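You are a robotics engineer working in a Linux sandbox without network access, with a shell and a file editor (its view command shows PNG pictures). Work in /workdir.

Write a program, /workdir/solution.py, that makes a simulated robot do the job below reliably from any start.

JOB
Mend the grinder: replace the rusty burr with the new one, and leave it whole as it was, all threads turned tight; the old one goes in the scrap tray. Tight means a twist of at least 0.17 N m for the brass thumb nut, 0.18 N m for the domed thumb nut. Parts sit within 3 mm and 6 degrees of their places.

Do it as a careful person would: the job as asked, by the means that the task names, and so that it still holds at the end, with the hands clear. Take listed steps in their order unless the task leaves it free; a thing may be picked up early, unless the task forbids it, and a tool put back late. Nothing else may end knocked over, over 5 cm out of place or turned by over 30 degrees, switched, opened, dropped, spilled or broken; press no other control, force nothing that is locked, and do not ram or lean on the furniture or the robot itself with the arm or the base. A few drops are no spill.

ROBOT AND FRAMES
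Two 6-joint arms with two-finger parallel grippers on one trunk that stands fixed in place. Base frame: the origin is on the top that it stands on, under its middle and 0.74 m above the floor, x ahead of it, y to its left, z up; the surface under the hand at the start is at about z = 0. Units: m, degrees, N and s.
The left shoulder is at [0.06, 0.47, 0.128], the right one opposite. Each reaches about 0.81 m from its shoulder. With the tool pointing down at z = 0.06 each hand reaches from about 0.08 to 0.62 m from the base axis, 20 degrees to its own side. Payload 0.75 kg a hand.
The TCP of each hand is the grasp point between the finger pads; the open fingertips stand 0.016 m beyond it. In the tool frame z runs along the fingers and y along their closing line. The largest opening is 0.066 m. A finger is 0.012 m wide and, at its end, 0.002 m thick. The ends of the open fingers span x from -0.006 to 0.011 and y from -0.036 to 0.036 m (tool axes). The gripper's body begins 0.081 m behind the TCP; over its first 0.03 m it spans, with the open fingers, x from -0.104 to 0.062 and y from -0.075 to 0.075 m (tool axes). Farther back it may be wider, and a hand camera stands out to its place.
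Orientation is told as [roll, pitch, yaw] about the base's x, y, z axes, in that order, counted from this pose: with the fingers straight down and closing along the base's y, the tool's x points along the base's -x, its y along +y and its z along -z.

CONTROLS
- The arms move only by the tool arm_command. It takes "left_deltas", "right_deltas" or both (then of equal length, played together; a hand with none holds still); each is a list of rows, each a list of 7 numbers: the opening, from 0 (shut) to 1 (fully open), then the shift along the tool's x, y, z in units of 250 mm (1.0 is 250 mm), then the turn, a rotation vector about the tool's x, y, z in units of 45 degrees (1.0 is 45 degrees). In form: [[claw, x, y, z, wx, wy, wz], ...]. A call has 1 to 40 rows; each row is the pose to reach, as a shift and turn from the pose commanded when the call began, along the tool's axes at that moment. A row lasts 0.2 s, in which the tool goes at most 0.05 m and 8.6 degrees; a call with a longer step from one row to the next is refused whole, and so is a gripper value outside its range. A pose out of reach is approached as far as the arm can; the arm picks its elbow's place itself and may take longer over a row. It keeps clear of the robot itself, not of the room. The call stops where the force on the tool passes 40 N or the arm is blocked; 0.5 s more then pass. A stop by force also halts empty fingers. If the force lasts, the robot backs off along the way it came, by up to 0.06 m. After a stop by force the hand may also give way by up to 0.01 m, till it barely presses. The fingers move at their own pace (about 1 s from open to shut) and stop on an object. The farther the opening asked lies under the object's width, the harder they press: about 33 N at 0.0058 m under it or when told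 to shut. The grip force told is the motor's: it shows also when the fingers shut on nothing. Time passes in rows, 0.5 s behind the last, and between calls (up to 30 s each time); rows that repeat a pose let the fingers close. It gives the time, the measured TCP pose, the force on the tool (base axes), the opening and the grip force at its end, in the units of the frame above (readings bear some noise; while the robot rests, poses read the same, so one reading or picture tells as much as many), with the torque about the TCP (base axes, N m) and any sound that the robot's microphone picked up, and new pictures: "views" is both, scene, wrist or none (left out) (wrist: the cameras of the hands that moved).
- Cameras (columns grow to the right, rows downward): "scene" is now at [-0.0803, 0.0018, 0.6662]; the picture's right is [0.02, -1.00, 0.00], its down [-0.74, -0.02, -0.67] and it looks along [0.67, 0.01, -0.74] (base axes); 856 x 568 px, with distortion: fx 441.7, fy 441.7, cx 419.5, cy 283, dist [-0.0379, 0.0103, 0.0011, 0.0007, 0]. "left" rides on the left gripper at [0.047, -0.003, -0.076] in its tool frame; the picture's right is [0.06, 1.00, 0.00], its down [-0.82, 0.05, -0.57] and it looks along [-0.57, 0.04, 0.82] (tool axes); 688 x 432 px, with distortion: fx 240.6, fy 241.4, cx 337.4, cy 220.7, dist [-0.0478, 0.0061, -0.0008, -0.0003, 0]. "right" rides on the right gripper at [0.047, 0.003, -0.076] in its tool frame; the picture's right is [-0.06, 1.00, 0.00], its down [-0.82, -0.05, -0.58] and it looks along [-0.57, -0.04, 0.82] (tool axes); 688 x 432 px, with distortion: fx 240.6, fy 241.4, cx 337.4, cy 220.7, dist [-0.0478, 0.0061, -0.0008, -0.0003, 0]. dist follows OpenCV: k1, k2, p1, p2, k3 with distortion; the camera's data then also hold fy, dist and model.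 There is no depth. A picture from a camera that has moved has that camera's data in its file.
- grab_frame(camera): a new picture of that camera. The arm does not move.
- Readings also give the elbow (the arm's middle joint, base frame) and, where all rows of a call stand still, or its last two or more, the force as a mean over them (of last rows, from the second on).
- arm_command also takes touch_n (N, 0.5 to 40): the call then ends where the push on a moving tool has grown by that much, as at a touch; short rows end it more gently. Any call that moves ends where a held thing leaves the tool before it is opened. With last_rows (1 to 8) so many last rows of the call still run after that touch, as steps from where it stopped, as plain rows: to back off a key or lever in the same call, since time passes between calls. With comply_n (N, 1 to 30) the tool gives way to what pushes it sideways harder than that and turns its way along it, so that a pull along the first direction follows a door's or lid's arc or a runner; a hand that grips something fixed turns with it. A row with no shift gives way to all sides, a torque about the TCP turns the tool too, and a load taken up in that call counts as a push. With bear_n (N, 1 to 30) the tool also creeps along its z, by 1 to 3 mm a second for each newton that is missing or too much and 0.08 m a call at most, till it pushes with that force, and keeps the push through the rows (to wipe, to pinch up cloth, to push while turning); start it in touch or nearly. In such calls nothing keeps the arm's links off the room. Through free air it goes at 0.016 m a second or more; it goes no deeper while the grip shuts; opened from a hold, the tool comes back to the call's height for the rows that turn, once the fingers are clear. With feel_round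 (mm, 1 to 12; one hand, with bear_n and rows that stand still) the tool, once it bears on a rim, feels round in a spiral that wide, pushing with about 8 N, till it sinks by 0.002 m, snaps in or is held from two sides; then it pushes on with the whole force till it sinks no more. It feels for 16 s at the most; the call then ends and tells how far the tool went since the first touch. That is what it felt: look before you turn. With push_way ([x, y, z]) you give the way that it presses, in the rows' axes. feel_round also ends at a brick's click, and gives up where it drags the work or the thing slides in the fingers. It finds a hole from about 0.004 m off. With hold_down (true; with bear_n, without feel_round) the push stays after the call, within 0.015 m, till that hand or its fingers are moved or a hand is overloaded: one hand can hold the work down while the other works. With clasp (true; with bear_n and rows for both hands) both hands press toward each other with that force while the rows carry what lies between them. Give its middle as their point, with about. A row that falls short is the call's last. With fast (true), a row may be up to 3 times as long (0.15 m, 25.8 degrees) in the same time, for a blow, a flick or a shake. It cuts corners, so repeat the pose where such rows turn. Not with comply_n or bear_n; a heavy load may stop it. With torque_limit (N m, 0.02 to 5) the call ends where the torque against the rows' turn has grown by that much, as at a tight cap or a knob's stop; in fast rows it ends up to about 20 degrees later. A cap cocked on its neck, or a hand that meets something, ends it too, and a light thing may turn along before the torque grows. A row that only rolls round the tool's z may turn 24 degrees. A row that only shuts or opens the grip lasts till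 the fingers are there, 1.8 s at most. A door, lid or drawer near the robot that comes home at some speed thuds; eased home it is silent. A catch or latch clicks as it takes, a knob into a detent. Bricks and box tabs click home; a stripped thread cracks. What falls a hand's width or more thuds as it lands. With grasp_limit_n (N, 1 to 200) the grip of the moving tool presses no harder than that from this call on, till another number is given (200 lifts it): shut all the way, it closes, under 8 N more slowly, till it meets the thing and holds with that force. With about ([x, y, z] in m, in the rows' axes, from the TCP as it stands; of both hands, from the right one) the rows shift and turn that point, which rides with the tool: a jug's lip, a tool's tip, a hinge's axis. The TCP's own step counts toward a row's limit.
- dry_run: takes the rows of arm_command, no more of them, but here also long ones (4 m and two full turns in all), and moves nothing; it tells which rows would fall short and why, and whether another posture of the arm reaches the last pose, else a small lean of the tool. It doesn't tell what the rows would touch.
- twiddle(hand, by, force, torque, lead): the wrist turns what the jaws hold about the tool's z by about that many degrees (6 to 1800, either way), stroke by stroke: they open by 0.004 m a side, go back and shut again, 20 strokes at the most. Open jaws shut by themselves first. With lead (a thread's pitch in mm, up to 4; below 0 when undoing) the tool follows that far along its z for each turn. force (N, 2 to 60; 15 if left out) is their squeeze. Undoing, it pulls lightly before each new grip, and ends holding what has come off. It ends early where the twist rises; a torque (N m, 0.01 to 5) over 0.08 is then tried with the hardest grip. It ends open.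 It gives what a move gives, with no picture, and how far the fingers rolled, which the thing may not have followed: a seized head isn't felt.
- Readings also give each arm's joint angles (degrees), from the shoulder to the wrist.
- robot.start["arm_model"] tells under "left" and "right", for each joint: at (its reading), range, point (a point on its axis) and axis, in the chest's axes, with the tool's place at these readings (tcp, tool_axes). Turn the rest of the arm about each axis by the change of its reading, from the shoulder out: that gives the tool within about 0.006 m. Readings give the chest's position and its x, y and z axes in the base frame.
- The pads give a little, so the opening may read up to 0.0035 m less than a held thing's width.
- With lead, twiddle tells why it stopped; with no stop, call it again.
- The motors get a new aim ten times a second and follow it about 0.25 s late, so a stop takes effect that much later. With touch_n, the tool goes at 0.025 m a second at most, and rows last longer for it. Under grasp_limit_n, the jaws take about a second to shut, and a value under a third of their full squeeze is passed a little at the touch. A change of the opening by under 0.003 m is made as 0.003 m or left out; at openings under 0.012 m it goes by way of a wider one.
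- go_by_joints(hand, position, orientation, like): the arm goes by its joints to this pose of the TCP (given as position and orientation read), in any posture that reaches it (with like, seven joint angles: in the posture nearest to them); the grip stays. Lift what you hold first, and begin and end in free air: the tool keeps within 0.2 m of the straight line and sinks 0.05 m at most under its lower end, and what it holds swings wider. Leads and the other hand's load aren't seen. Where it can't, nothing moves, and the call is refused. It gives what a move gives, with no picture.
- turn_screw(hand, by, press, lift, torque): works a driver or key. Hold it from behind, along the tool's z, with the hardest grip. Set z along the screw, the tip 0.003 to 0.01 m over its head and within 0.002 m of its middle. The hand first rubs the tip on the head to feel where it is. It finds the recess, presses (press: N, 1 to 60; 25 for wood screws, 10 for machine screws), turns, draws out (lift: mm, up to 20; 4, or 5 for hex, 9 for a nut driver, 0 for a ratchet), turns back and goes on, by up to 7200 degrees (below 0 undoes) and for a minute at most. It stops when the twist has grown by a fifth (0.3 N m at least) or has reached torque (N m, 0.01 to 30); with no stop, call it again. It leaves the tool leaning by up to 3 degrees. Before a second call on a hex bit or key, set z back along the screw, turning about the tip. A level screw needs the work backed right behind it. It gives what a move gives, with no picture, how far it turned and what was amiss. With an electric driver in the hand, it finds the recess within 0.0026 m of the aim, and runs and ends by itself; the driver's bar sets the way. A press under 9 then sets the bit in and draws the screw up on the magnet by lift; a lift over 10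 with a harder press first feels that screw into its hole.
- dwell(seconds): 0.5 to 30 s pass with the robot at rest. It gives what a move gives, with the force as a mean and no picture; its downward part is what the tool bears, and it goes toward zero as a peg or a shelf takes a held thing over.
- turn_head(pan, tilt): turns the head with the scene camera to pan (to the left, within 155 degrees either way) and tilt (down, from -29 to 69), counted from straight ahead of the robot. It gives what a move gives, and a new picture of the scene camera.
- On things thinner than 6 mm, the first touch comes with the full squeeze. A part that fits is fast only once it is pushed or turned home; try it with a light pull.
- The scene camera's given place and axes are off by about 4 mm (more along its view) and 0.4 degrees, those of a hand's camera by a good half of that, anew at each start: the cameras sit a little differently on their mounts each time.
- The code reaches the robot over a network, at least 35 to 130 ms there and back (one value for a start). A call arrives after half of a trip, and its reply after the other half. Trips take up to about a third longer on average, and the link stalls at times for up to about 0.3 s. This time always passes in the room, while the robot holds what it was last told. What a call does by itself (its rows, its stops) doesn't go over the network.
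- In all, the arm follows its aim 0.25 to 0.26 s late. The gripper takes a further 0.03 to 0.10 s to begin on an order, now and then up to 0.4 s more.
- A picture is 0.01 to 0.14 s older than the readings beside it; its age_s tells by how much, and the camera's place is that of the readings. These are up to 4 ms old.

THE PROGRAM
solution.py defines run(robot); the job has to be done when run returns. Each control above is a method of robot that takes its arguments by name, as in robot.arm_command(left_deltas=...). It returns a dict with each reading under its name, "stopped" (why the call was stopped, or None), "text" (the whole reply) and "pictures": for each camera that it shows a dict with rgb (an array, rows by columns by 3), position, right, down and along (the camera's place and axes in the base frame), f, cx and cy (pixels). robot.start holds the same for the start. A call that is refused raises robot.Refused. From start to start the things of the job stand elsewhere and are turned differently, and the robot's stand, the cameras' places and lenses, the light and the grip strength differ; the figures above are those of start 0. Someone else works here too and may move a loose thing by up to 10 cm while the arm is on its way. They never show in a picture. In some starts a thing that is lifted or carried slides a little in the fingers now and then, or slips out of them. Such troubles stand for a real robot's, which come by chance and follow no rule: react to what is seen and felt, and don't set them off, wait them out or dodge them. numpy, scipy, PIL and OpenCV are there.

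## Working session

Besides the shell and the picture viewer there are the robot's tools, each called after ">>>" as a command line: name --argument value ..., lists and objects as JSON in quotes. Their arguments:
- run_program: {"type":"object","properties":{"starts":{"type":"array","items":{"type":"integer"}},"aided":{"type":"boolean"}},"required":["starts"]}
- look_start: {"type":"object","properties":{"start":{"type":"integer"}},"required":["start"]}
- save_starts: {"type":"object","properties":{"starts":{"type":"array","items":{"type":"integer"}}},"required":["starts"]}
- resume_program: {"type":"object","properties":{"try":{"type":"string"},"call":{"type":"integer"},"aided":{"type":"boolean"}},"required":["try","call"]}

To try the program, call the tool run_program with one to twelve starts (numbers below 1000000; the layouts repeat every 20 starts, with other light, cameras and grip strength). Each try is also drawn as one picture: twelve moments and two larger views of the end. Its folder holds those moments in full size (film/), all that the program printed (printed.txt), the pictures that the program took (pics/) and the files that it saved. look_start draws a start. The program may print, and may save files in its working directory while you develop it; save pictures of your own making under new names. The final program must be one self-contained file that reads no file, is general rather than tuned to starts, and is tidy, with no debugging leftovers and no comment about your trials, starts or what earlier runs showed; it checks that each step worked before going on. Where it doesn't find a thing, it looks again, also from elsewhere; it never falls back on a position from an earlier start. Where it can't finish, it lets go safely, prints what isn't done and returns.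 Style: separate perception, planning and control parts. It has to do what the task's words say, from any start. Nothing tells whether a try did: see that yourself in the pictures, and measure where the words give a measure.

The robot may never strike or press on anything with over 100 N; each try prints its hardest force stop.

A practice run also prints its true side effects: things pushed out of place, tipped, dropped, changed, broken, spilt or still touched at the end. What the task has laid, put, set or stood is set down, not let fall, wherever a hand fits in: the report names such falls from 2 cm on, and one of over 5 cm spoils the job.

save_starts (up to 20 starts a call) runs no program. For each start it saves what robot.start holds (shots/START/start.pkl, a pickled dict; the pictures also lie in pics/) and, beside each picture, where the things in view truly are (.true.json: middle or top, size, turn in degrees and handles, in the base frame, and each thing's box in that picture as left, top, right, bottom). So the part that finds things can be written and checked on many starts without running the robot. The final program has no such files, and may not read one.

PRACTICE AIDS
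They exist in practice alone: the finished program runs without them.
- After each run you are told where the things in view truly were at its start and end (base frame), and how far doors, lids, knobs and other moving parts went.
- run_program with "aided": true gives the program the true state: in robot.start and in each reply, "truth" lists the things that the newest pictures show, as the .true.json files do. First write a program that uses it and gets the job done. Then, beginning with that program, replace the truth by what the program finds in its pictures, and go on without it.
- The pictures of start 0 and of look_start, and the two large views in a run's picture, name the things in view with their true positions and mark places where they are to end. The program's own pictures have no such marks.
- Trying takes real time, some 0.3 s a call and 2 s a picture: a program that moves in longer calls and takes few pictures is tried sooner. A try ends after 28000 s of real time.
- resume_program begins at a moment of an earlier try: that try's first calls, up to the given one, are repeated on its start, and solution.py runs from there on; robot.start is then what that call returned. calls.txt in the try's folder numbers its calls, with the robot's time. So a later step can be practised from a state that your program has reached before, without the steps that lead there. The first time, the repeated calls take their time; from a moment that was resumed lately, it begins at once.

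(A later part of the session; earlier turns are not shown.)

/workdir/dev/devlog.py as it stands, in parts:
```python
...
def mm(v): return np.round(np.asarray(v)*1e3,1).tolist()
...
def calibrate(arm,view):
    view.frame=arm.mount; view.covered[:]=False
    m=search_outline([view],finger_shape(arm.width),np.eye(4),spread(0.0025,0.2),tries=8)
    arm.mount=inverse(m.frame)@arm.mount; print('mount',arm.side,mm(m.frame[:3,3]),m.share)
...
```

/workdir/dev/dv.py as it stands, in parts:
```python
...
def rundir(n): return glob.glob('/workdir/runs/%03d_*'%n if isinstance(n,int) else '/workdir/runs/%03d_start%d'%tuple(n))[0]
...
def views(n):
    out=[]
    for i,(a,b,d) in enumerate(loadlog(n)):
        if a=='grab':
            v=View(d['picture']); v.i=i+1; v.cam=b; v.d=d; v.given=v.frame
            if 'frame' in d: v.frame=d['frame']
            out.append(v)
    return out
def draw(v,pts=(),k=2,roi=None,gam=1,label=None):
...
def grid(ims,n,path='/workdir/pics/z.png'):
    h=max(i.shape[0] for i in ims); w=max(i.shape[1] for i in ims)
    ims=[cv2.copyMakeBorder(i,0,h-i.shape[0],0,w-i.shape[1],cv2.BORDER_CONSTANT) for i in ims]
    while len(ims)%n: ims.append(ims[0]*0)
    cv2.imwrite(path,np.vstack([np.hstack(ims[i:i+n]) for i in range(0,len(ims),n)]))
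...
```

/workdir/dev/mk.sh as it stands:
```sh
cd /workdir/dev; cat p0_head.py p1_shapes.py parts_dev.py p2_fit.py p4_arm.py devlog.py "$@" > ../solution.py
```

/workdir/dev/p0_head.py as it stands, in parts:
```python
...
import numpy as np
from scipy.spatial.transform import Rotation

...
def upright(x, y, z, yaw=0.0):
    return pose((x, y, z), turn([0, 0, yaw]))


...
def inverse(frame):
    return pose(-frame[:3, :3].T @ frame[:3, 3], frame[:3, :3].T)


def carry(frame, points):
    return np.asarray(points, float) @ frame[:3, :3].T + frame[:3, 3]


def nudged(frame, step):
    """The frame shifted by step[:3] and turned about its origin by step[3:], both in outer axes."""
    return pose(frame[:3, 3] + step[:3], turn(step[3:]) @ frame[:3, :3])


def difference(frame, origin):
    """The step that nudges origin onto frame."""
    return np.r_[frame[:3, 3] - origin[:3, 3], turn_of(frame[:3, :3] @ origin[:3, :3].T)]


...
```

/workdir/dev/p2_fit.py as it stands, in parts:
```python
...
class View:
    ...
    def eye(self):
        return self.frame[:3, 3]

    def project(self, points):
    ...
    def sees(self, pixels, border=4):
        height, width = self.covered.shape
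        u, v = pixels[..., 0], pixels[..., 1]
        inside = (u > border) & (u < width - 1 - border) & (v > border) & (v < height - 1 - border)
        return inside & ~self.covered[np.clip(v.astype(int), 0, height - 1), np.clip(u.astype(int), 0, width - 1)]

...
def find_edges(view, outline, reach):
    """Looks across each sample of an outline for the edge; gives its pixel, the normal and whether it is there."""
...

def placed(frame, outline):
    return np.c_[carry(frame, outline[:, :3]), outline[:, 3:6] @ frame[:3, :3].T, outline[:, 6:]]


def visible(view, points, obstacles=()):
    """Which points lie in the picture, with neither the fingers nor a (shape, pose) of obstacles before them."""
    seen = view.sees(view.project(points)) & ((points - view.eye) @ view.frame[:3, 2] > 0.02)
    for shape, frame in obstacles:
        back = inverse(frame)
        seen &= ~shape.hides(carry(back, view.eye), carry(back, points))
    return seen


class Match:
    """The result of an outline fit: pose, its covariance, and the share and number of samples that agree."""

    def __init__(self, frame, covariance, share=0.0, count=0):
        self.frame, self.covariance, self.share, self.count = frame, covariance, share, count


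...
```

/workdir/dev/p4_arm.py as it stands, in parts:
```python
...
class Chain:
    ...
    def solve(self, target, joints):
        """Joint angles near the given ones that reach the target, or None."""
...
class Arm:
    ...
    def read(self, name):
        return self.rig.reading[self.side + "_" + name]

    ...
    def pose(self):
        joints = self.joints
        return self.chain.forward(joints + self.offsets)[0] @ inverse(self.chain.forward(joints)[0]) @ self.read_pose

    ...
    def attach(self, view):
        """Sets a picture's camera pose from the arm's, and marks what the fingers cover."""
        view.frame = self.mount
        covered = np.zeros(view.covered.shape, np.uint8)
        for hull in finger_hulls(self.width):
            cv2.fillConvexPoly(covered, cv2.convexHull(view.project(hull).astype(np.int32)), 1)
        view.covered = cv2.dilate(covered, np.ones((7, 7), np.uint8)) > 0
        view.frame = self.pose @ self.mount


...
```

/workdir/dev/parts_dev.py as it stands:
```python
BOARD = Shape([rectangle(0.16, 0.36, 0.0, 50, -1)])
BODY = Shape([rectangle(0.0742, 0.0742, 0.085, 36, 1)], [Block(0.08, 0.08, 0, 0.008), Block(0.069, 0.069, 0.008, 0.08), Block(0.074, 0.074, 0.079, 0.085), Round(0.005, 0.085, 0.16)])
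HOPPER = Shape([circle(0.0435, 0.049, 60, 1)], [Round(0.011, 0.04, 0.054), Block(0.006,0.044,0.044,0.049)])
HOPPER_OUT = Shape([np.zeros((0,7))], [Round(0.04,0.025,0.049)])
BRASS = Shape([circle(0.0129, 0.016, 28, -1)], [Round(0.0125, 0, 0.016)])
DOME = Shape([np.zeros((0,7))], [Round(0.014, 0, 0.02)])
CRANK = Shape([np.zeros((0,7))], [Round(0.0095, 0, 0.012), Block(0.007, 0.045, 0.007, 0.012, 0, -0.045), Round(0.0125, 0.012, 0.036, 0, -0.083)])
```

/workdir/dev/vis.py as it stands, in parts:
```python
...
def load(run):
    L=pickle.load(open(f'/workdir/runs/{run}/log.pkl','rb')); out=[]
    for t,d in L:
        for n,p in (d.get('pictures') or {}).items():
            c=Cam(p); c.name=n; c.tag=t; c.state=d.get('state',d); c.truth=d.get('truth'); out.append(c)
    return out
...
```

View /workdir/pics/z.png

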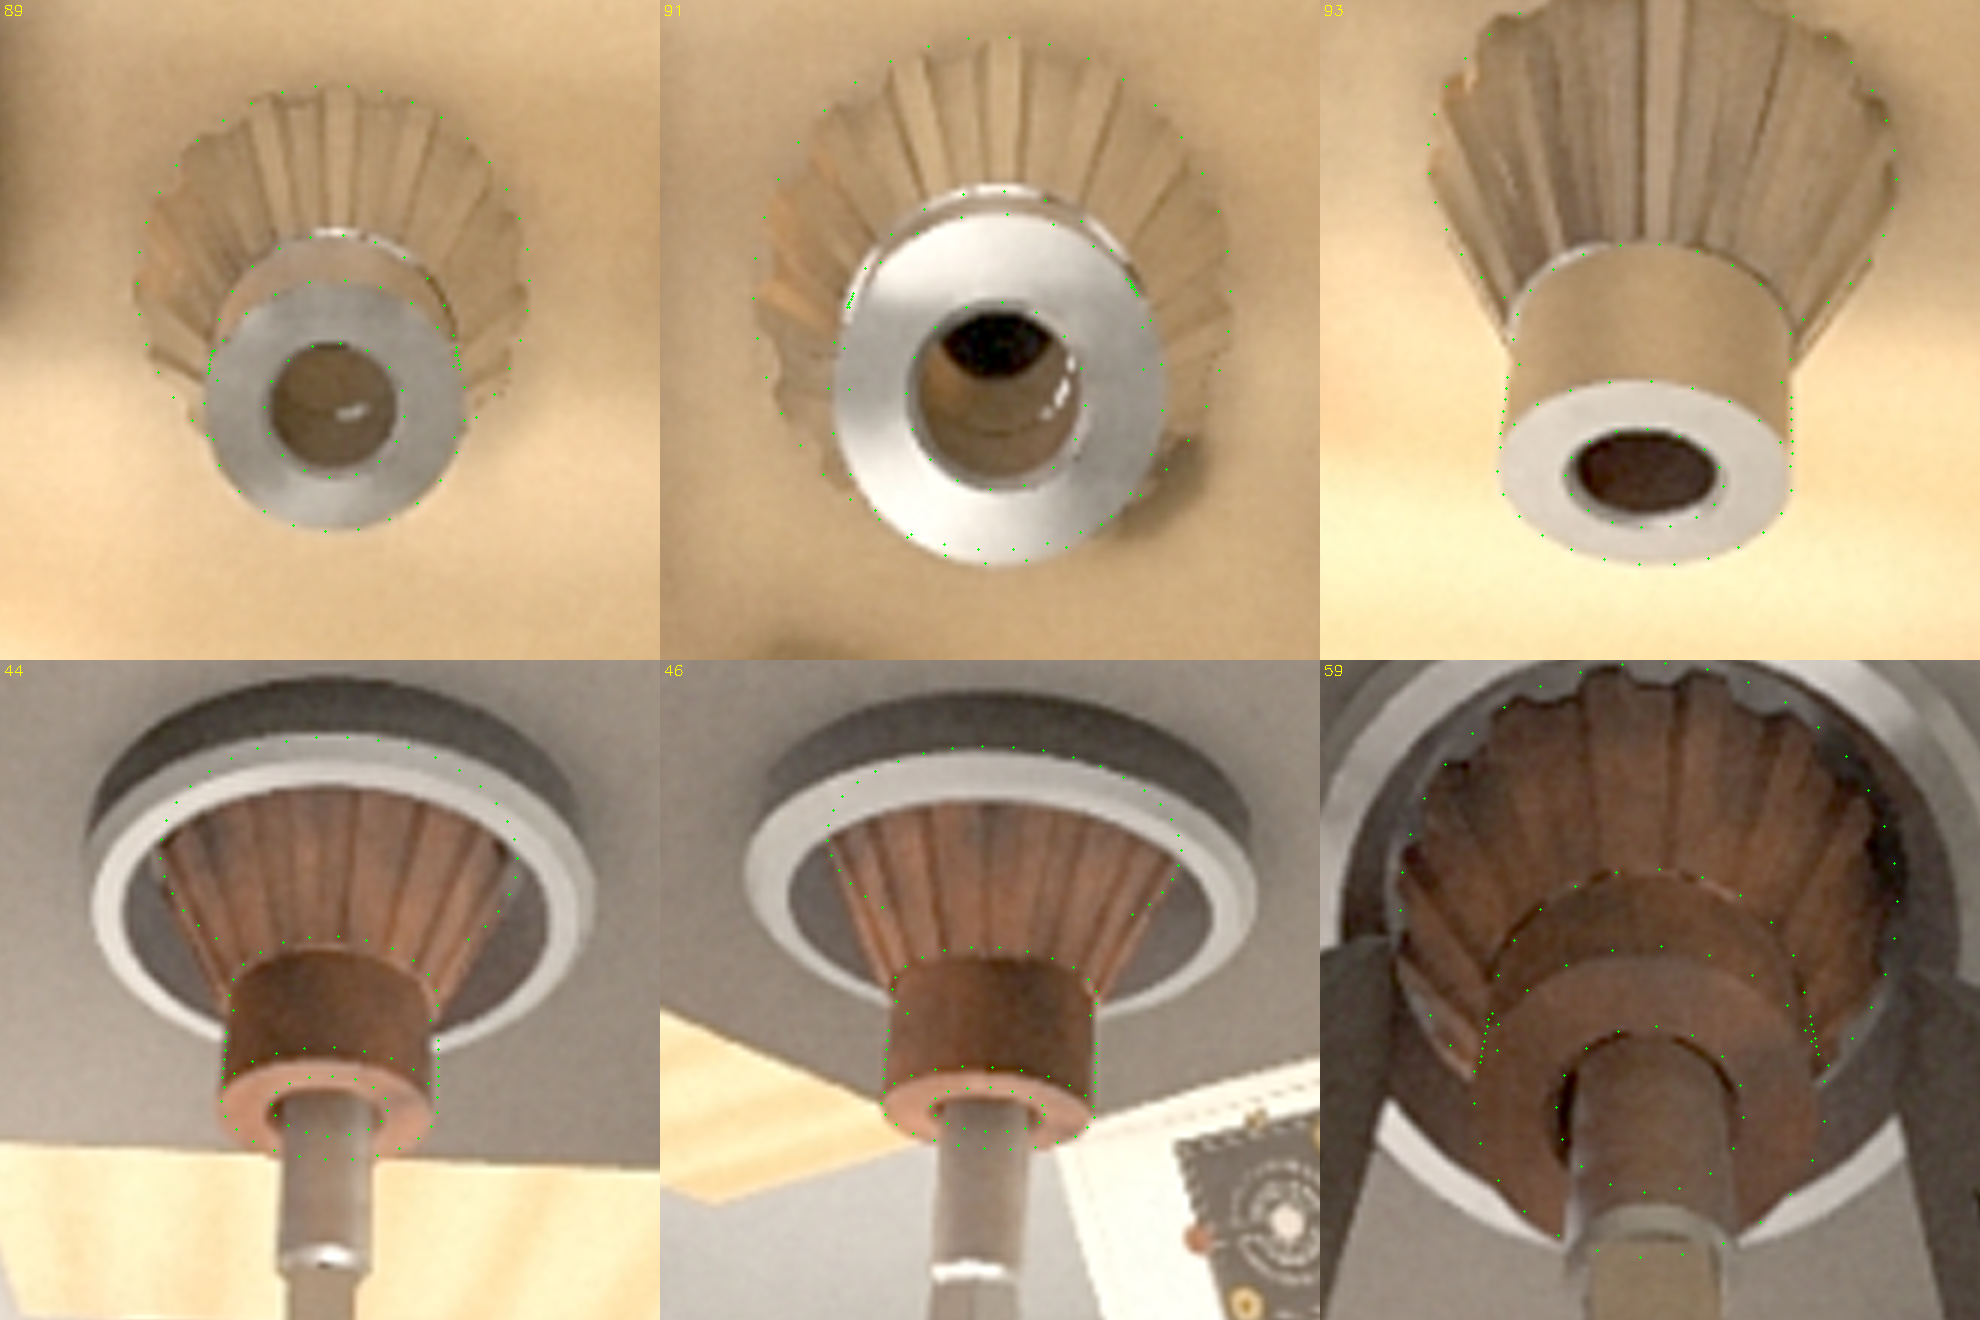

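View /workdir/pics/a.png

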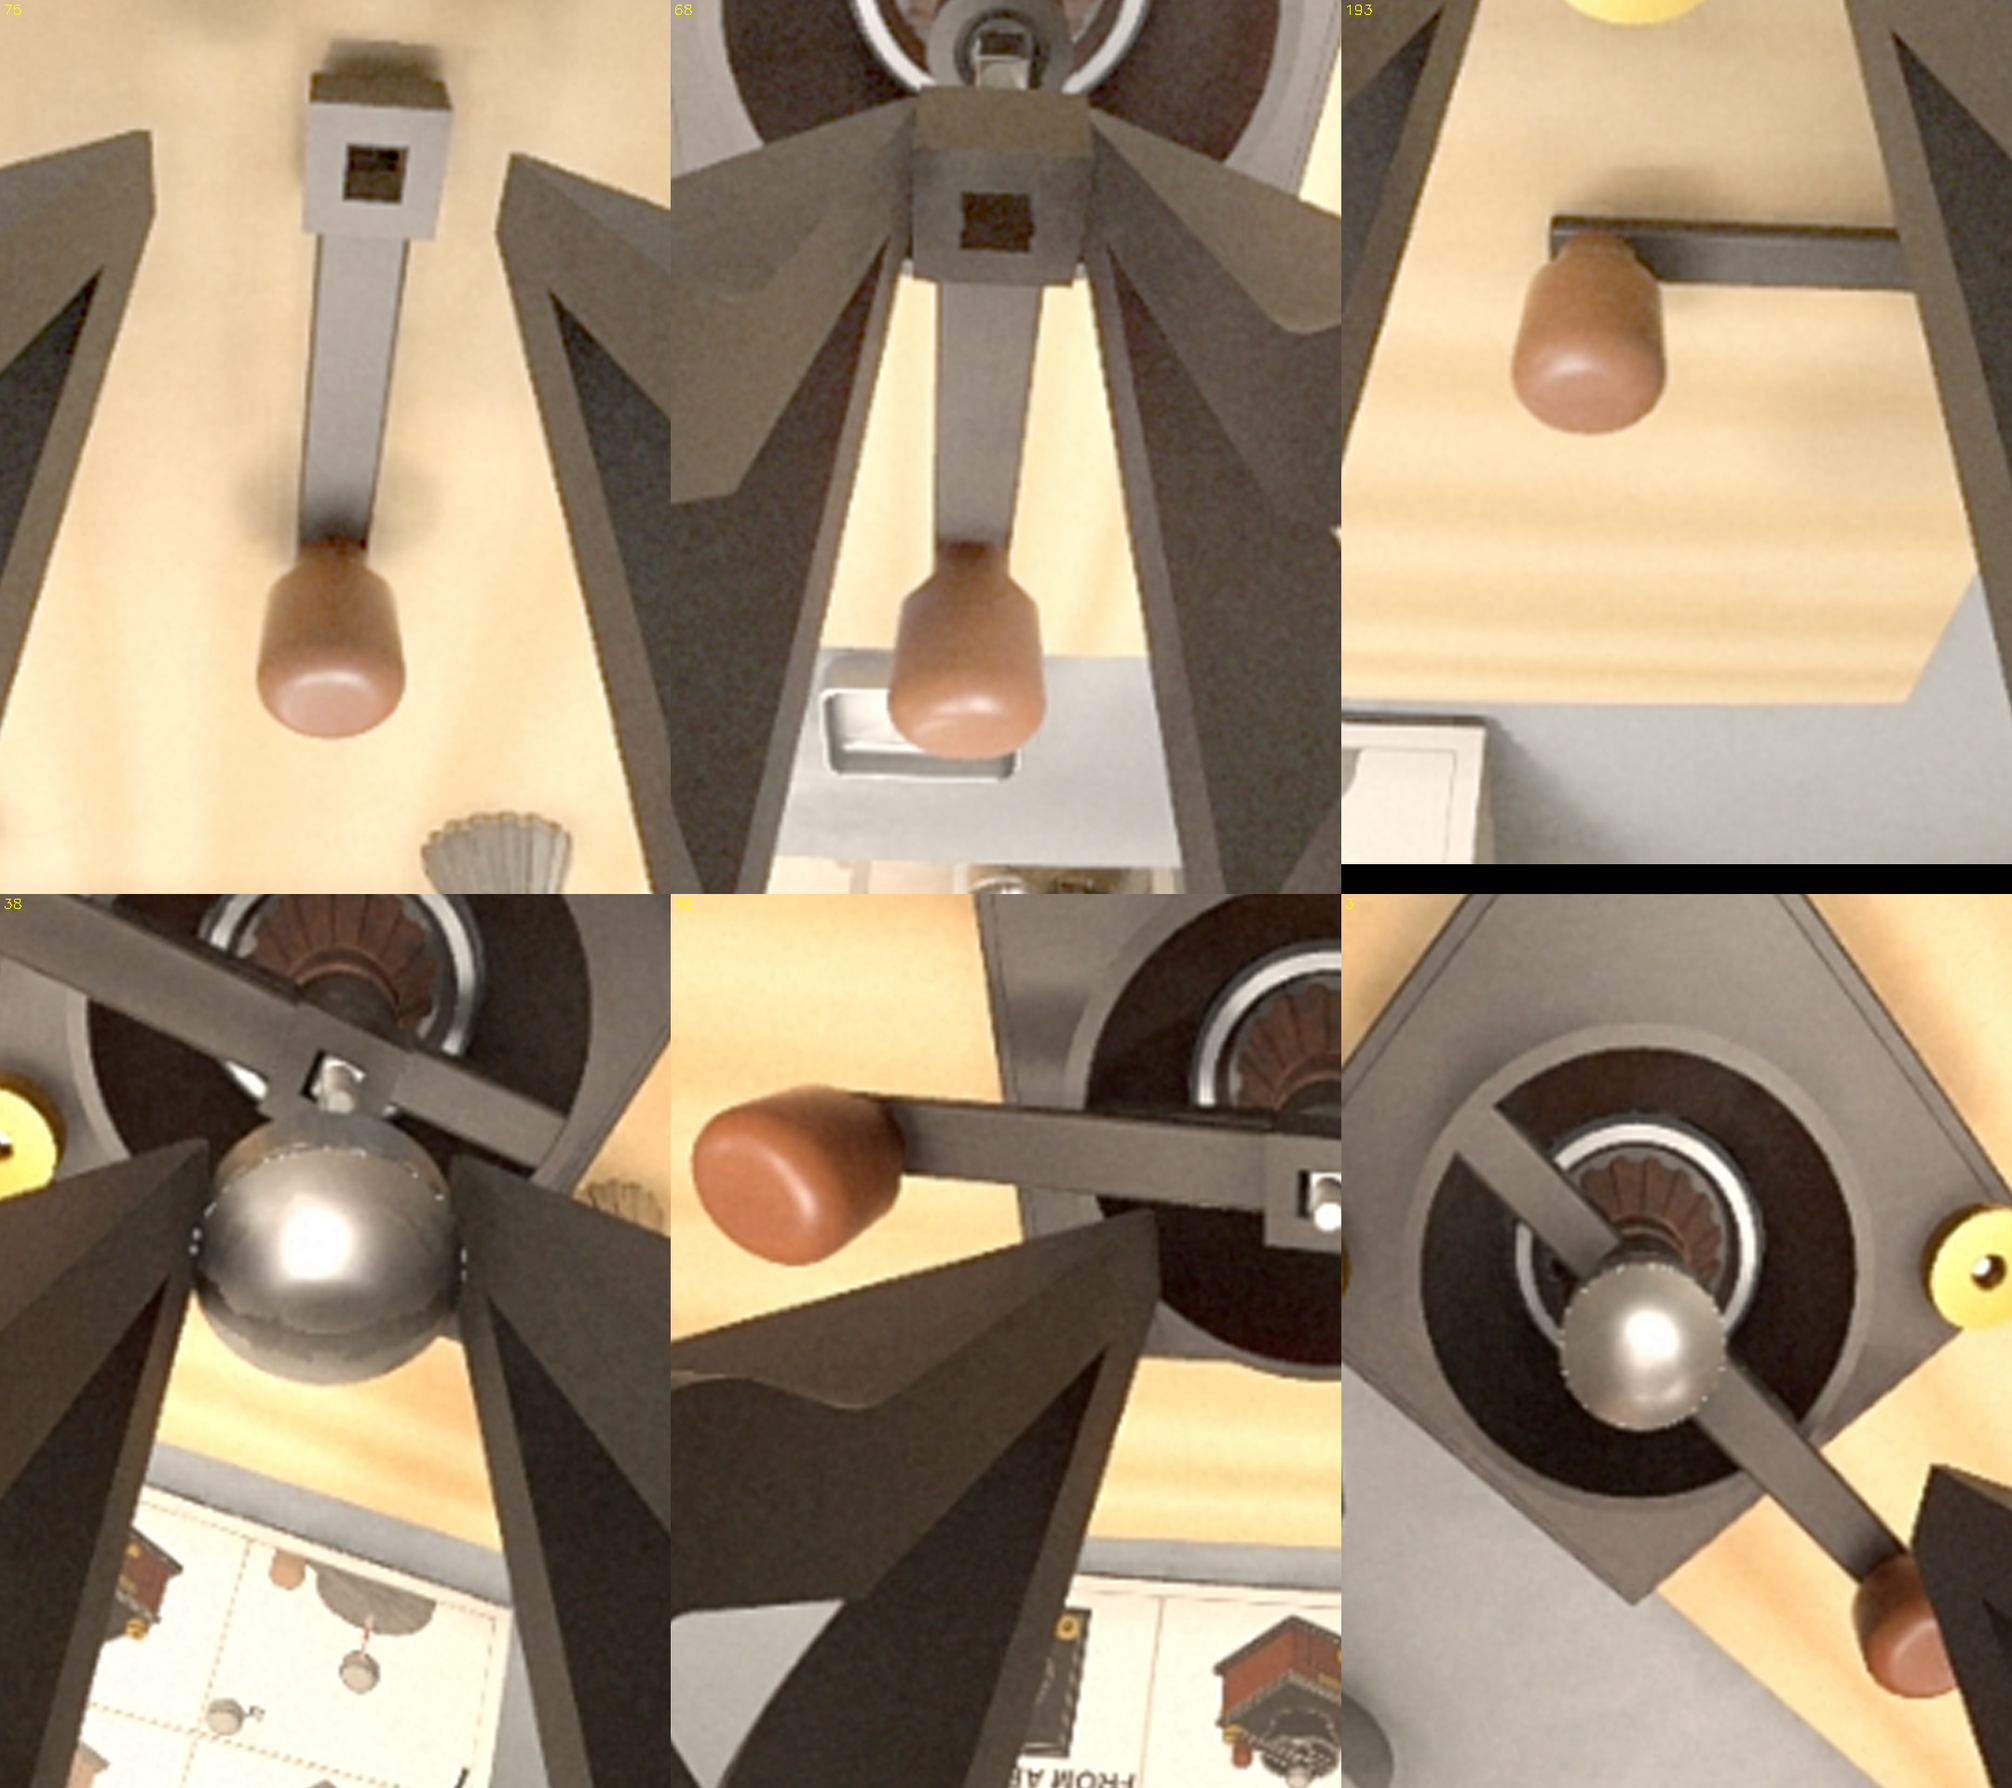

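```bash
cd /workdir/dev; mkdir -p old; cp p*.py devlog.py old/; sed -i 's/^from scipy.spatial.transform import Rotation/from scipy.spatial import ConvexHull\nfrom scipy.spatial.transform import Rotation/' p0_head.py
cat > p1_shapes.py <<'E'
# ======================================================================================
# Shapes
# ======================================================================================
# An outline is an array of samples: point, tangent, polarity. It runs anticlockwise round what it
# bounds; the polarity is 1 where the outside is brighter, -1 where it is darker, and 0 for either.

def segment(a, b, count, polarity=0):
    a, b = np.asarray(a, float), np.asarray(b, float)
    along = (np.arange(count)[:, None] + 0.5) / count
    return np.c_[a + along * (b - a), np.tile((b - a) / np.linalg.norm(b - a), (count, 1)), np.full(count, polarity)]


def circle(radius, z, count, polarity=0, x=0.0, y=0.0):
    angle = np.linspace(0, 2 * np.pi, count, endpoint=False)
    cos, sin, zero = np.cos(angle), np.sin(angle), np.zeros(count)
    return np.c_[x + radius * cos, y + radius * sin, zero + z, -sin, cos, zero, zero + polarity]


def rectangle(half_x, half_y, z, count, polarity=0):
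    corners = [(i * half_x, j * half_y, z) for i, j in ((1, 1), (-1, 1), (-1, -1), (1, -1))]
    return np.vstack([segment(corners[i], corners[(i + 1) % 4], count, polarity) for i in range(4)])


def placed(frame, outline):
    return np.c_[carry(frame, outline[:, :3]), outline[:, 3:6] @ frame[:3, :3].T, outline[:, 6:]]


class Lump:
    """A convex solid; count is the number of samples that its silhouette gives to an outline."""

    def __init__(self, corners, count=0, polarity=0):
        hull = ConvexHull(corners)
        self.corners, self.count, self.polarity = hull.points[hull.vertices], count, polarity
        self.planes = np.unique(hull.equations.round(6) + 0.0, axis=0)

    def silhouette(self, eye):
        ahead = self.corners.mean(0) - eye
        ahead /= np.linalg.norm(ahead)
        across = np.cross(ahead, np.eye(3)[np.argmin(np.abs(ahead))])
        rays = self.corners - eye
        flat = rays @ np.array([np.cross(ahead, across), across]).T / np.maximum(rays @ ahead, 1e-3)[:, None]
        ring = cv2.convexHull((1000 * flat).astype(np.float32), returnPoints=False).ravel()
        ring = np.r_[ring, ring[0]]
        way = np.r_[0, np.cumsum(np.linalg.norm(np.diff(flat[ring], axis=0), axis=1))]
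        stops = (np.arange(self.count) + 0.5) / self.count * way[-1]
        side = np.searchsorted(way, stops) - 1
        a, b = self.corners[ring[side]], self.corners[ring[side + 1]]
        points = a + ((stops - way[side]) / (way[side + 1] - way[side]))[:, None] * (b - a)
        return np.c_[points, (b - a) / np.linalg.norm(b - a, axis=1)[:, None], np.full(self.count, self.polarity)]


def block(xs, ys, zs, count=0, polarity=0):
    """A box from its spans; a single number stands for the span from minus to plus that."""
    xs, ys = (span if np.ndim(span) else (-span, span) for span in (xs, ys))
    return Lump([(x, y, z) for x in xs for y in ys for z in zs], count, polarity)


def lathe(profile, count=0, polarity=0, x=0.0, y=0.0, sides=24):
    """A round solid from (radius, z) pairs."""
    swell = 1 + (np.pi / sides) ** 2 / 3
    return Lump(np.vstack([circle(radius * swell, z, sides, 0, x, y)[:, :3] for radius, z in profile]), count, polarity)


def wall(section, pieces):
    """A hollow round solid as wedges, from the (radius, z) corners of its section."""
    rings = np.array([circle(radius, z, pieces)[:, :3] for radius, z in section])
    return [Lump(np.vstack([rings[:, i - 1], rings[:, i]])) for i in range(pieces)]


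class Shape:
    """Solids that hide things and stand in the way, and the sharp edges on them that a camera can see."""

    def __init__(self, lumps, edges=()):
        self.lumps, self.edges = lumps, list(edges)
        self.planes = np.vstack([lump.planes for lump in lumps]).astype(np.float32)
        self.firsts = np.cumsum([0] + [len(lump.planes) for lump in lumps[:-1]])
        self.corners = np.vstack([lump.corners for lump in lumps])
        self.middle = (self.corners.min(0) + self.corners.max(0)) / 2
        self.radius = np.linalg.norm(self.corners - self.middle, axis=1).max()

    def outline(self, eye):
        edges = np.vstack(self.edges + [lump.silhouette(eye) for lump in self.lumps if lump.count])
        return edges[~self.hides(eye, edges[:, :3], -0.0004)]

    def _heights(self, points):
        return self.planes[:, :3] @ np.atleast_2d(points).astype(np.float32).T + self.planes[:, 3:]

    def hides(self, eye, points, margin=0.0005):
        """Which points the solids, grown by margin, hide from the eye."""
        rays = points - eye
        nearest = np.clip(rays @ (self.middle - eye) / (rays * rays).sum(1), 0, 1)
        hidden = np.linalg.norm(eye + nearest[:, None] * rays - self.middle, axis=1) < self.radius + 0.002
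        if hidden.any():
            a, b = self._heights(points[hidden]) - margin, self._heights(eye) - margin
            crossing = a / np.where(a == b, 1e-9, a - b)
            enter = np.maximum.reduceat(np.where(a > 0, np.where(b > 0, 2, crossing), 0), self.firsts)
            leave = np.minimum.reduceat(np.where((a <= 0) & (b > 0), crossing, 1), self.firsts)
            hidden[hidden] = (enter < leave).any(0)
        return hidden

    def clearance(self, points):
        """How far the points are outside the solids, at the least."""
        gaps = np.linalg.norm(points - self.middle, axis=1) - self.radius
        near = gaps < 0.03
        if near.any():
            gaps[near] = np.maximum.reduceat(self._heights(points[near]), self.firsts).min(0)
        return gaps


class Group:
    """Several (shape, pose) pairs that are fitted as one rigid body."""

    def __init__(self, members):
        self.members = members

    def outline(self, eye):
        pieces = []
        for index, (shape, frame) in enumerate(self.members):
            edges = placed(frame, shape.outline(carry(inverse(frame), eye)))
            pieces.append(edges[~hidden_by(self.members[:index] + self.members[index + 1:], eye, edges[:, :3], -0.0002)])
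        return np.vstack(pieces)


def hidden_by(members, eye, points, margin=0.0005):
    hidden = np.zeros(len(points), bool)
    for shape, frame in members:
        back = inverse(frame)
        hidden |= shape.hides(carry(back, eye), carry(back, points), margin)
    return hidden


class Fingers:
    """The outline of both fingers as the hand's camera sees them, in the tool frame."""

    def __init__(self, width):
        self.lines, self.hulls = [], []
        for side in (1, -1):
            y = side * width / 2
            front, back = np.array([0.0080, y, 0.01535]), np.array([-0.00164, y, 0.01535])
            inner = np.array([-0.0160, y + side * 0.0040, -0.024])
            outer = np.array([0.0141, y + side * 0.0146, -0.014])
            corner = front + [0, side * 0.0025, 0]
            for a, b, count in ((back + 0.04 * (inner - back), back + 1.4 * (inner - back), 30),
                                (front + 0.15 * (back - front), back + 0.15 * (front - back), 10),
                                (corner + 1.3 * (outer - corner), corner + 0.05 * (outer - corner), 30)):
                self.lines.append(segment(a, b, count, 1) if side > 0 else segment(b, a, count, 1))
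            tip = [(x, y, 0.016) for x in (0.008, -0.002) for y in (0, 0.0025)]
            tip += [(x, y, -0.040) for x in (0.019, -0.022) for y in (0.0045, 0.025)]
            root = [(x, y, z) for x in (0.027, -0.028) for y in (0.005, 0.032) for z in (-0.036, -0.056)]
            self.hulls += [(np.array(lump) + [0, width / 2, 0]) * [1, side, 1] for lump in (tip, root)]

    def outline(self, eye):
        return np.vstack(self.lines)


E
python - <<'E'
s=open('/workdir/dev/p2_fit.py').read()
a=s.index('def placed'); b=s.index('class Match')
s=s[:a]+'''def visible(view, points, obstacles=()):
    """Which points lie in the picture, with neither the fingers nor a (shape, pose) of obstacles before them."""
    seen = view.sees(view.project(points)) & ((points - view.eye) @ view.frame[:3, 2] > 0.02)
    return seen & ~hidden_by(obstacles, view.eye, points)


'''+s[b:]
open('/workdir/dev/p2_fit.py','w').write(s)
E
sed -i 's/finger_hulls(self.width)/Fingers(self.width).hulls/' p4_arm.py; sed -i 's/finger_shape(arm.width)/Fingers(arm.width)/' devlog.py; : > parts_dev.py
cat > meas.py <<'E'
from dv import *
def cover(v,mount):
    r=v.d['reading']; w=r[v.cam+'_grip_width']; f=v.frame; v.frame=mount
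    c=np.zeros(v.covered.shape,np.uint8)
    for h in Fingers(w).hulls: cv2.fillConvexPoly(c,cv2.convexHull(v.project(h).astype(np.int32)),1)
    v.covered=cv2.dilate(c,np.ones((7,7),np.uint8))>0; v.frame=f
def full(S,eye):
    e=np.vstack(S.edges+[l.silhouette(eye) for l in S.lumps if l.count]); return e,~S.hides(eye,e[:,:3],-.0004)
def evalm(members,v):
    O=[];M=[]
    for i,(S,F) in enumerate(members):
        if not S.edges and not any(l.count for l in S.lumps): continue
        e,m=full(S,carry(inverse(F),v.eye)); e=placed(F,e); O.append(e); M.append(m&~hidden_by(members[:i]+members[i+1:],v.eye,e[:,:3],-.0002))
    return np.vstack(O),np.concatenate(M)
def ba(V,build,P,free,vs=(.0015,.3),reaches=(4,3,2,1.5,1.5),psd=.002):
    """build(P,v)->members"""
    model=lambda P,v:evalm(build(P,v),v)
    P=dict(P); F0=[v.frame.copy() for v in V]; n=len(free); P0=dict(P)
    for reach in reaches:
        H=np.zeros((n+6*len(V),)*2); data=[]
        for k,v in enumerate(V):
            o,m=model(P,v); m=m&visible(v,o[:,:3]); t,nr,f=find_edges(v,o[m],reach)
            res=lambda P_,v=v,m=m,t=t,nr=nr:((v.project(model(P_,v)[0][m][:,:3])-t)*nr).sum(1)
            r0=res(P); J=np.zeros((len(r0),len(H)))
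            for j,name in enumerate(free): J[:,j]=np.clip((res({**P,name:P[name]+1e-5})-r0)/1e-5,-6e3,6e3)
            F=v.frame
            for j in range(6):
                s=np.zeros(6); s[j]=1e-6 if j<3 else 1e-3; v.frame=nudged(F,s); J[:,n+6*k+j]=(((v.project(o[m][:,:3])-t)*nr).sum(1)-r0)/s[j]
            v.frame=F; data.append((r0,J,f))
        r0=np.concatenate([d[0] for d in data]); J=np.vstack([d[1] for d in data]); f=np.concatenate([d[2] for d in data])
        W=np.diag(np.r_[[1/psd**2]*n,np.tile([1/vs[0]**2]*3+[1/vs[1]**2]*3,len(V))]); dr=np.r_[[P[a]-P0[a] for a in free],np.concatenate([difference(v.frame,F) for v,F in zip(V,F0)])]
        s=np.zeros(len(H))
        for sc in(reach/2,reach/3,reach/4,reach/5):
            w=f/(1+((r0+J@s)/sc)**2)**2/.4**2; H=J.T@(J*w[:,None])+W; s=-np.linalg.solve(H,J.T@(w*r0)+W@dr)
        for j,a in enumerate(free): P[a]+=s[j]
        for k,v in enumerate(V): v.frame=nudged(v.frame,s[n+6*k:n+6*k+6])
    sd=np.sqrt(np.diag(np.linalg.inv(H))); e=r0+J@s
    print('share',(f&(abs(e)<.7)).mean().round(2),'rms',np.sqrt((e[f&(abs(e)<.7)]**2).mean()).round(2))
    print(' '.join('%s=%.2f(%.2f)'%(a,P[a]*1e3,sd[j]*1e3) for j,a in enumerate(free)))
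    print([(v.i,mm(difference(v.frame,F)[:3]),difference(v.frame,F)[3:].round(2).tolist()) for v,F in zip(V,F0)])
    return P
def shown(V,build,P,n=3,k=3,size=110,centre=None,gam=.6):
    ims=[]
    for v in V:
        o,m=evalm(build(P,v),v); m=m&visible(v,o[:,:3]); c=v.project(centre(v)) if centre else v.project(o[m,:3]).mean(0)
        c=np.clip(c,size,[688-size,432-size]); t,nr,f=find_edges(v,o[m],1.5); ok=f&(np.linalg.norm(t-v.project(o[m,:3]),axis=1)<.7)
        ims.append(draw(v,[o[m][ok],o[m][~ok]],k,(c[0]-size,c[1]-size,c[0]+size,c[1]+size),gam))
    grid(ims,n)
def obj(P): return upright(P['x'],P['y'],P['z'],P['a']*1000)
def pool(n):
    s=pickle.load(open(rundir(n)+'/state.pkl','rb')); V={v.i:v for v in views(n)}
    for v in V.values(): cover(v,s['mount'])
    return V
E
cat > m1.py <<'E'
from meas import *
V=pool(8); G=upright(.2958,.0622,.012,1)
def build(P,v):
    S=Shape([block(P['bh'],P['bh'],(P['b0'],P['b1']),120,1),block(.068,.068,(.008,.08)),block(P['h'],P['h'],(P['t0'],P['t1']),140,1),lathe([(.005,.085),(.005,.138)],20),block(.0035,.0035,(.138,.15)),lathe([(.003,.15),(.003,.16)]),block((-.089,-.068),.044,(.013,.053))],
      [circle(.025,.096,40,1),circle(.028,.096,40,-1),circle(.002,.1,8,-1,.057,-.057),circle(.002,.1,8,-1,-.057,.057)])
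    return [(S,G)]
P=dict(bh=.08,b0=0,b1=.008,h=.074,t0=.081,t1=.085)
U=[V[i] for i in(78,80,82,84,86,42)]
P=ba(U,build,P,list(P))
shown(U,build,P,3,2,170)
E
time python m1.py
```

```text
share 0.93 rms 0.19
bh=79.65(0.11) b0=3.51(1.14) b1=12.33(0.31) h=73.90(0.06) t0=82.35(0.23) t1=85.28(0.10)
[(78, [0.1, 0.1, -0.5], [-0.02, -0.03, -0.0]), (80, [0.2, 0.5, -0.5], [-0.15, 0.05, -0.11]), (82, [0.2, 0.1, -0.4], [-0.1, 0.04, -0.06]), (84, [0.0, 1.4, -0.5], [-0.27, 0.04, 0.05]), (86, [-0.4, 0.9, 1.1], [0.12, 0.09, -0.15]), (42, [-0.1, 0.2, -0.5], [-0.12, -0.03, -0.04])]
real	0m2.041s
user	0m2.084s
sys	0m0.242s
```

View /workdir/pics/z.png

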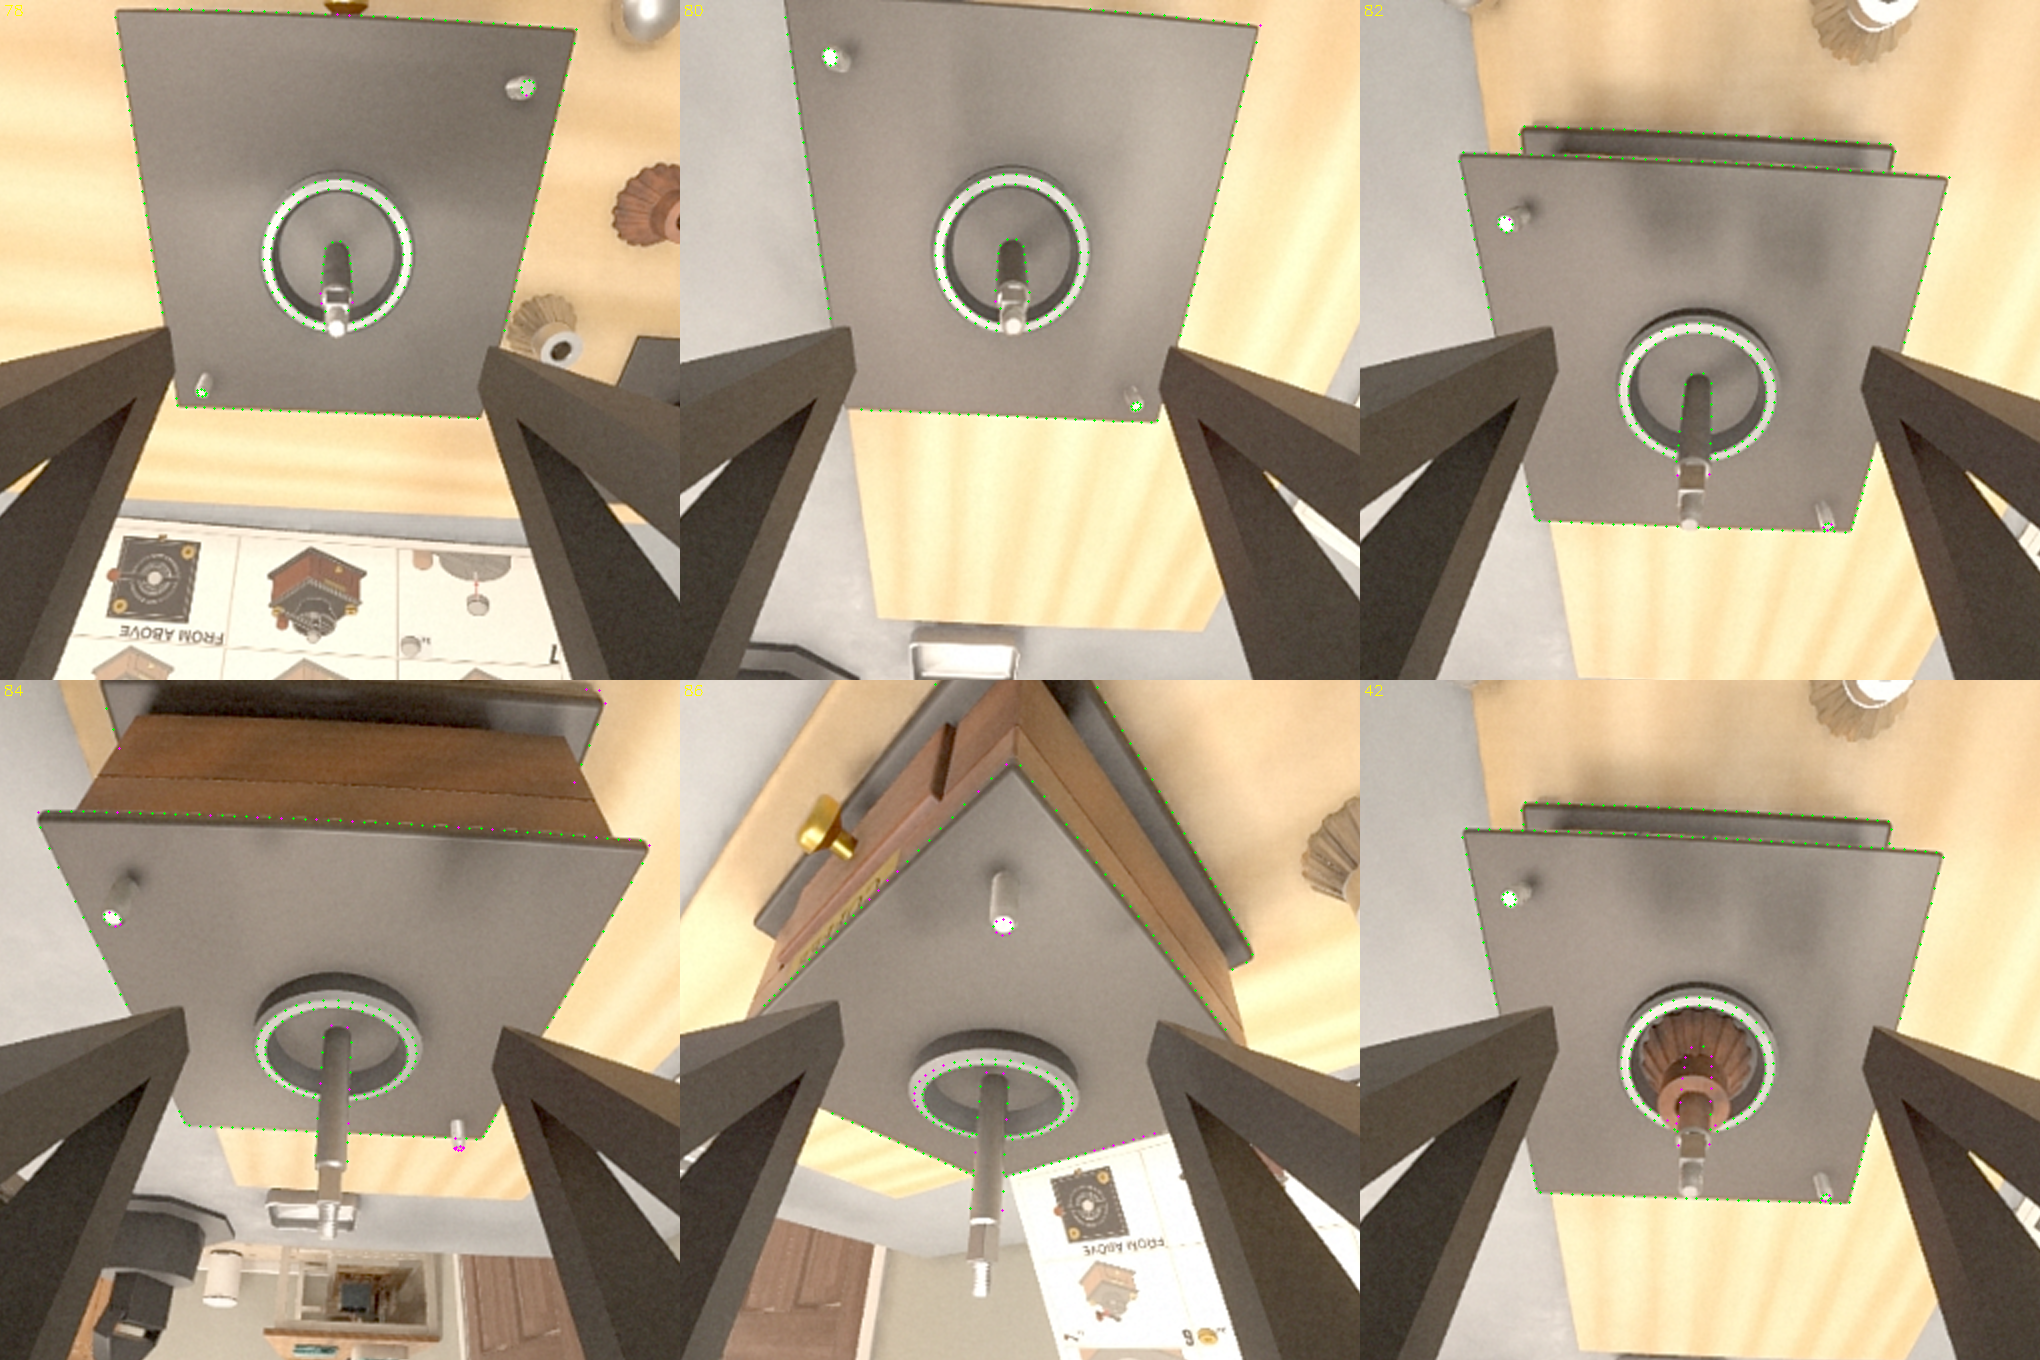

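```bash
cd /workdir/dev; cat > p1b_parts.py <<'E'
# Each part's frame lies at the middle of its underside; the body's x points away from its drawer.
STUDS = ((-0.057, 0.057), (0.057, -0.057))
BODY = Shape(
    [block(0.0798, 0.0798, (0.001, 0.012), 100, 1), block(0.068, 0.068, (0.012, 0.081)),
     block(0.074, 0.074, (0.0815, 0.085), 140, 1), block((-0.072, -0.068), 0.044, (0.013, 0.053)),
     block((-0.089, -0.072), 0.008, (0.025, 0.041)), lathe([(0.005, 0.085), (0.005, 0.139)], 16, sides=12),
     lathe([(0.004, 0.139), (0.003, 0.160)], sides=8), *wall([(0.025, 0.085), (0.030, 0.085), (0.028, 0.0955),
                                                             (0.026, 0.0955)], 8),
     *[lathe([(0.003, 0.085), (0.003, 0.0995)], 0, 0, x, y, 8) for x, y in STUDS]],
    [circle(0.025, 0.096, 40, 1), circle(0.028, 0.096, 40, -1), *[circle(0.002, 0.1, 8, -1, x, y) for x, y in STUDS]])
HOPPER = Shape(
    [lathe([(0.011, 0.040), (0.011, 0.054)], sides=12), block(0.0055, 0.044, (0.041, 0.0465)),
     *wall([(0.031, 0.004), (0.035, 0.004), (0.047, 0.040), (0.047, 0.048), (0.045, 0.048)], 12),
     *[block(span, 0.0685, (0, 0.0035)) for span in ((-0.0685, -0.03), (0.03, 0.0685))],
     *[block(0.03, span, (0, 0.0035)) for span in ((-0.0685, -0.03), (0.03, 0.0685))]],
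    [rectangle(0.069, 0.069, 0.0035, 25, 1), circle(0.0435, 0.048, 60, 1), circle(0.011, 0.054, 16),
     circle(0.0062, 0.054, 12, 1), *[circle(0.004, 0.0036, 10, 0, x, y) for x, y in STUDS],
     *[segment((i * 0.0055, j * 0.013, 0.0465), (i * 0.0055, j * 0.04, 0.0465), 8) for i in (1, -1) for j in (1, -1)]])
E
sed -i 's/parts_dev.py/p1b_parts.py/' mk.sh
cat > m5.py <<'E'
from meas import *
V=pool(7); G=upright(.295,.06,.012,0); at=lambda x,y,z:G@pose((x,y,z))
def dome(P): return Shape([lathe([(P['dr'],0),(P['dr'],P['d1']),(P['dr2'],.0155),(P['dr3'],.0185),(.001,P['d4'])],60,sides=36)])
def brass(P): return Shape([lathe([(P['nr'],P['n0']),(P['nr'],P['n1'])],40)],[circle(P['nb'],.016,12,1)])
def crank(P): return Shape([block(P['ch'],P['ch'],(0,.012),24),block(P['cw'],(-.087,0),(0,P['ct']),50),lathe([(P['k0'],P['kz0']),(P['kr'],P['kz1']),(P['kr'],P['kz2']),(P['k3'],.036)],36,y=P['ky'])],[rectangle(P['cq'],P['cq'],.012,3,1),rectangle(P['ch'],P['ch'],.012,5)])
def build(P,v):
    m=[(BODY,G),(HOPPER,at(0,0,.085))]
    if v.i<180: m+=[(brass(P),at(*STUDS[0],.089))]
    if v.i<290: m+=[(brass(P),at(*STUDS[1],.089))]
    if v.i<20: m+=[(dome(P),at(0,0,.151)),(crank(P),at(0,0,.139))]
    return m
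P=dict(dr=.014,d1=.011,dr2=.011,dr3=.006,d4=.02,nr=.0129,n0=0,n1=.016,nb=.0033,ch=.0095,cw=.006,ct=.005,k0=.005,kz0=.008,kr=.0125,kz1=.015,kz2=.031,k3=.009,ky=-.083,cq=.004)
if __name__=='__main__':
    U=[V[i] for i in(3,16,80,82,85,87,92,197,199)]
    P=ba(U,build,P,list(P))
    shown(U,build,P,3,2,170)
E
time python m5.py
```

```text
share 0.75 rms 0.27
dr=14.29(0.06) d1=13.72(0.17) dr2=11.00(2.00) dr3=6.00(2.00) d4=20.00(2.00) nr=13.10(0.03) n0=5.63(0.17) n1=15.97(0.09) nb=3.96(0.04) ch=9.77(0.18) cw=6.64(0.12) ct=4.35(0.53) k0=5.00(2.00) kz0=8.00(2.00) kr=12.42(0.38) kz1=14.48(1.02) kz2=31.61(1.23) k3=9.26(0.70) ky=-83.66(0.95) cq=4.00(2.00)
[(3, [0.3, 0.6, -1.2], [-0.17, 0.1, -0.02]), (16, [0.6, 0.5, -1.8], [-0.3, 0.27, -0.09]), (80, [-0.0, 0.3, -1.0], [-0.09, -0.03, -0.08]), (82, [-0.3, 0.4, -1.0], [-0.17, -0.1, 0.04]), (85, [0.1, -0.2, -0.8], [0.05, 0.05, -0.01]), (87, [-0.3, 0.0, 0.1], [0.19, -0.07, 0.1]), (92, [0.0, 0.3, -0.1], [0.19, -0.01, 0.05]), (197, [-0.3, -0.3, -1.6], [0.02, -0.2, 0.03]), (199, [0.1, 0.2, -1.7], [-0.34, 0.17, -0.02])]
real	0m8.200s
user	0m8.358s
sys	0m0.258s
```

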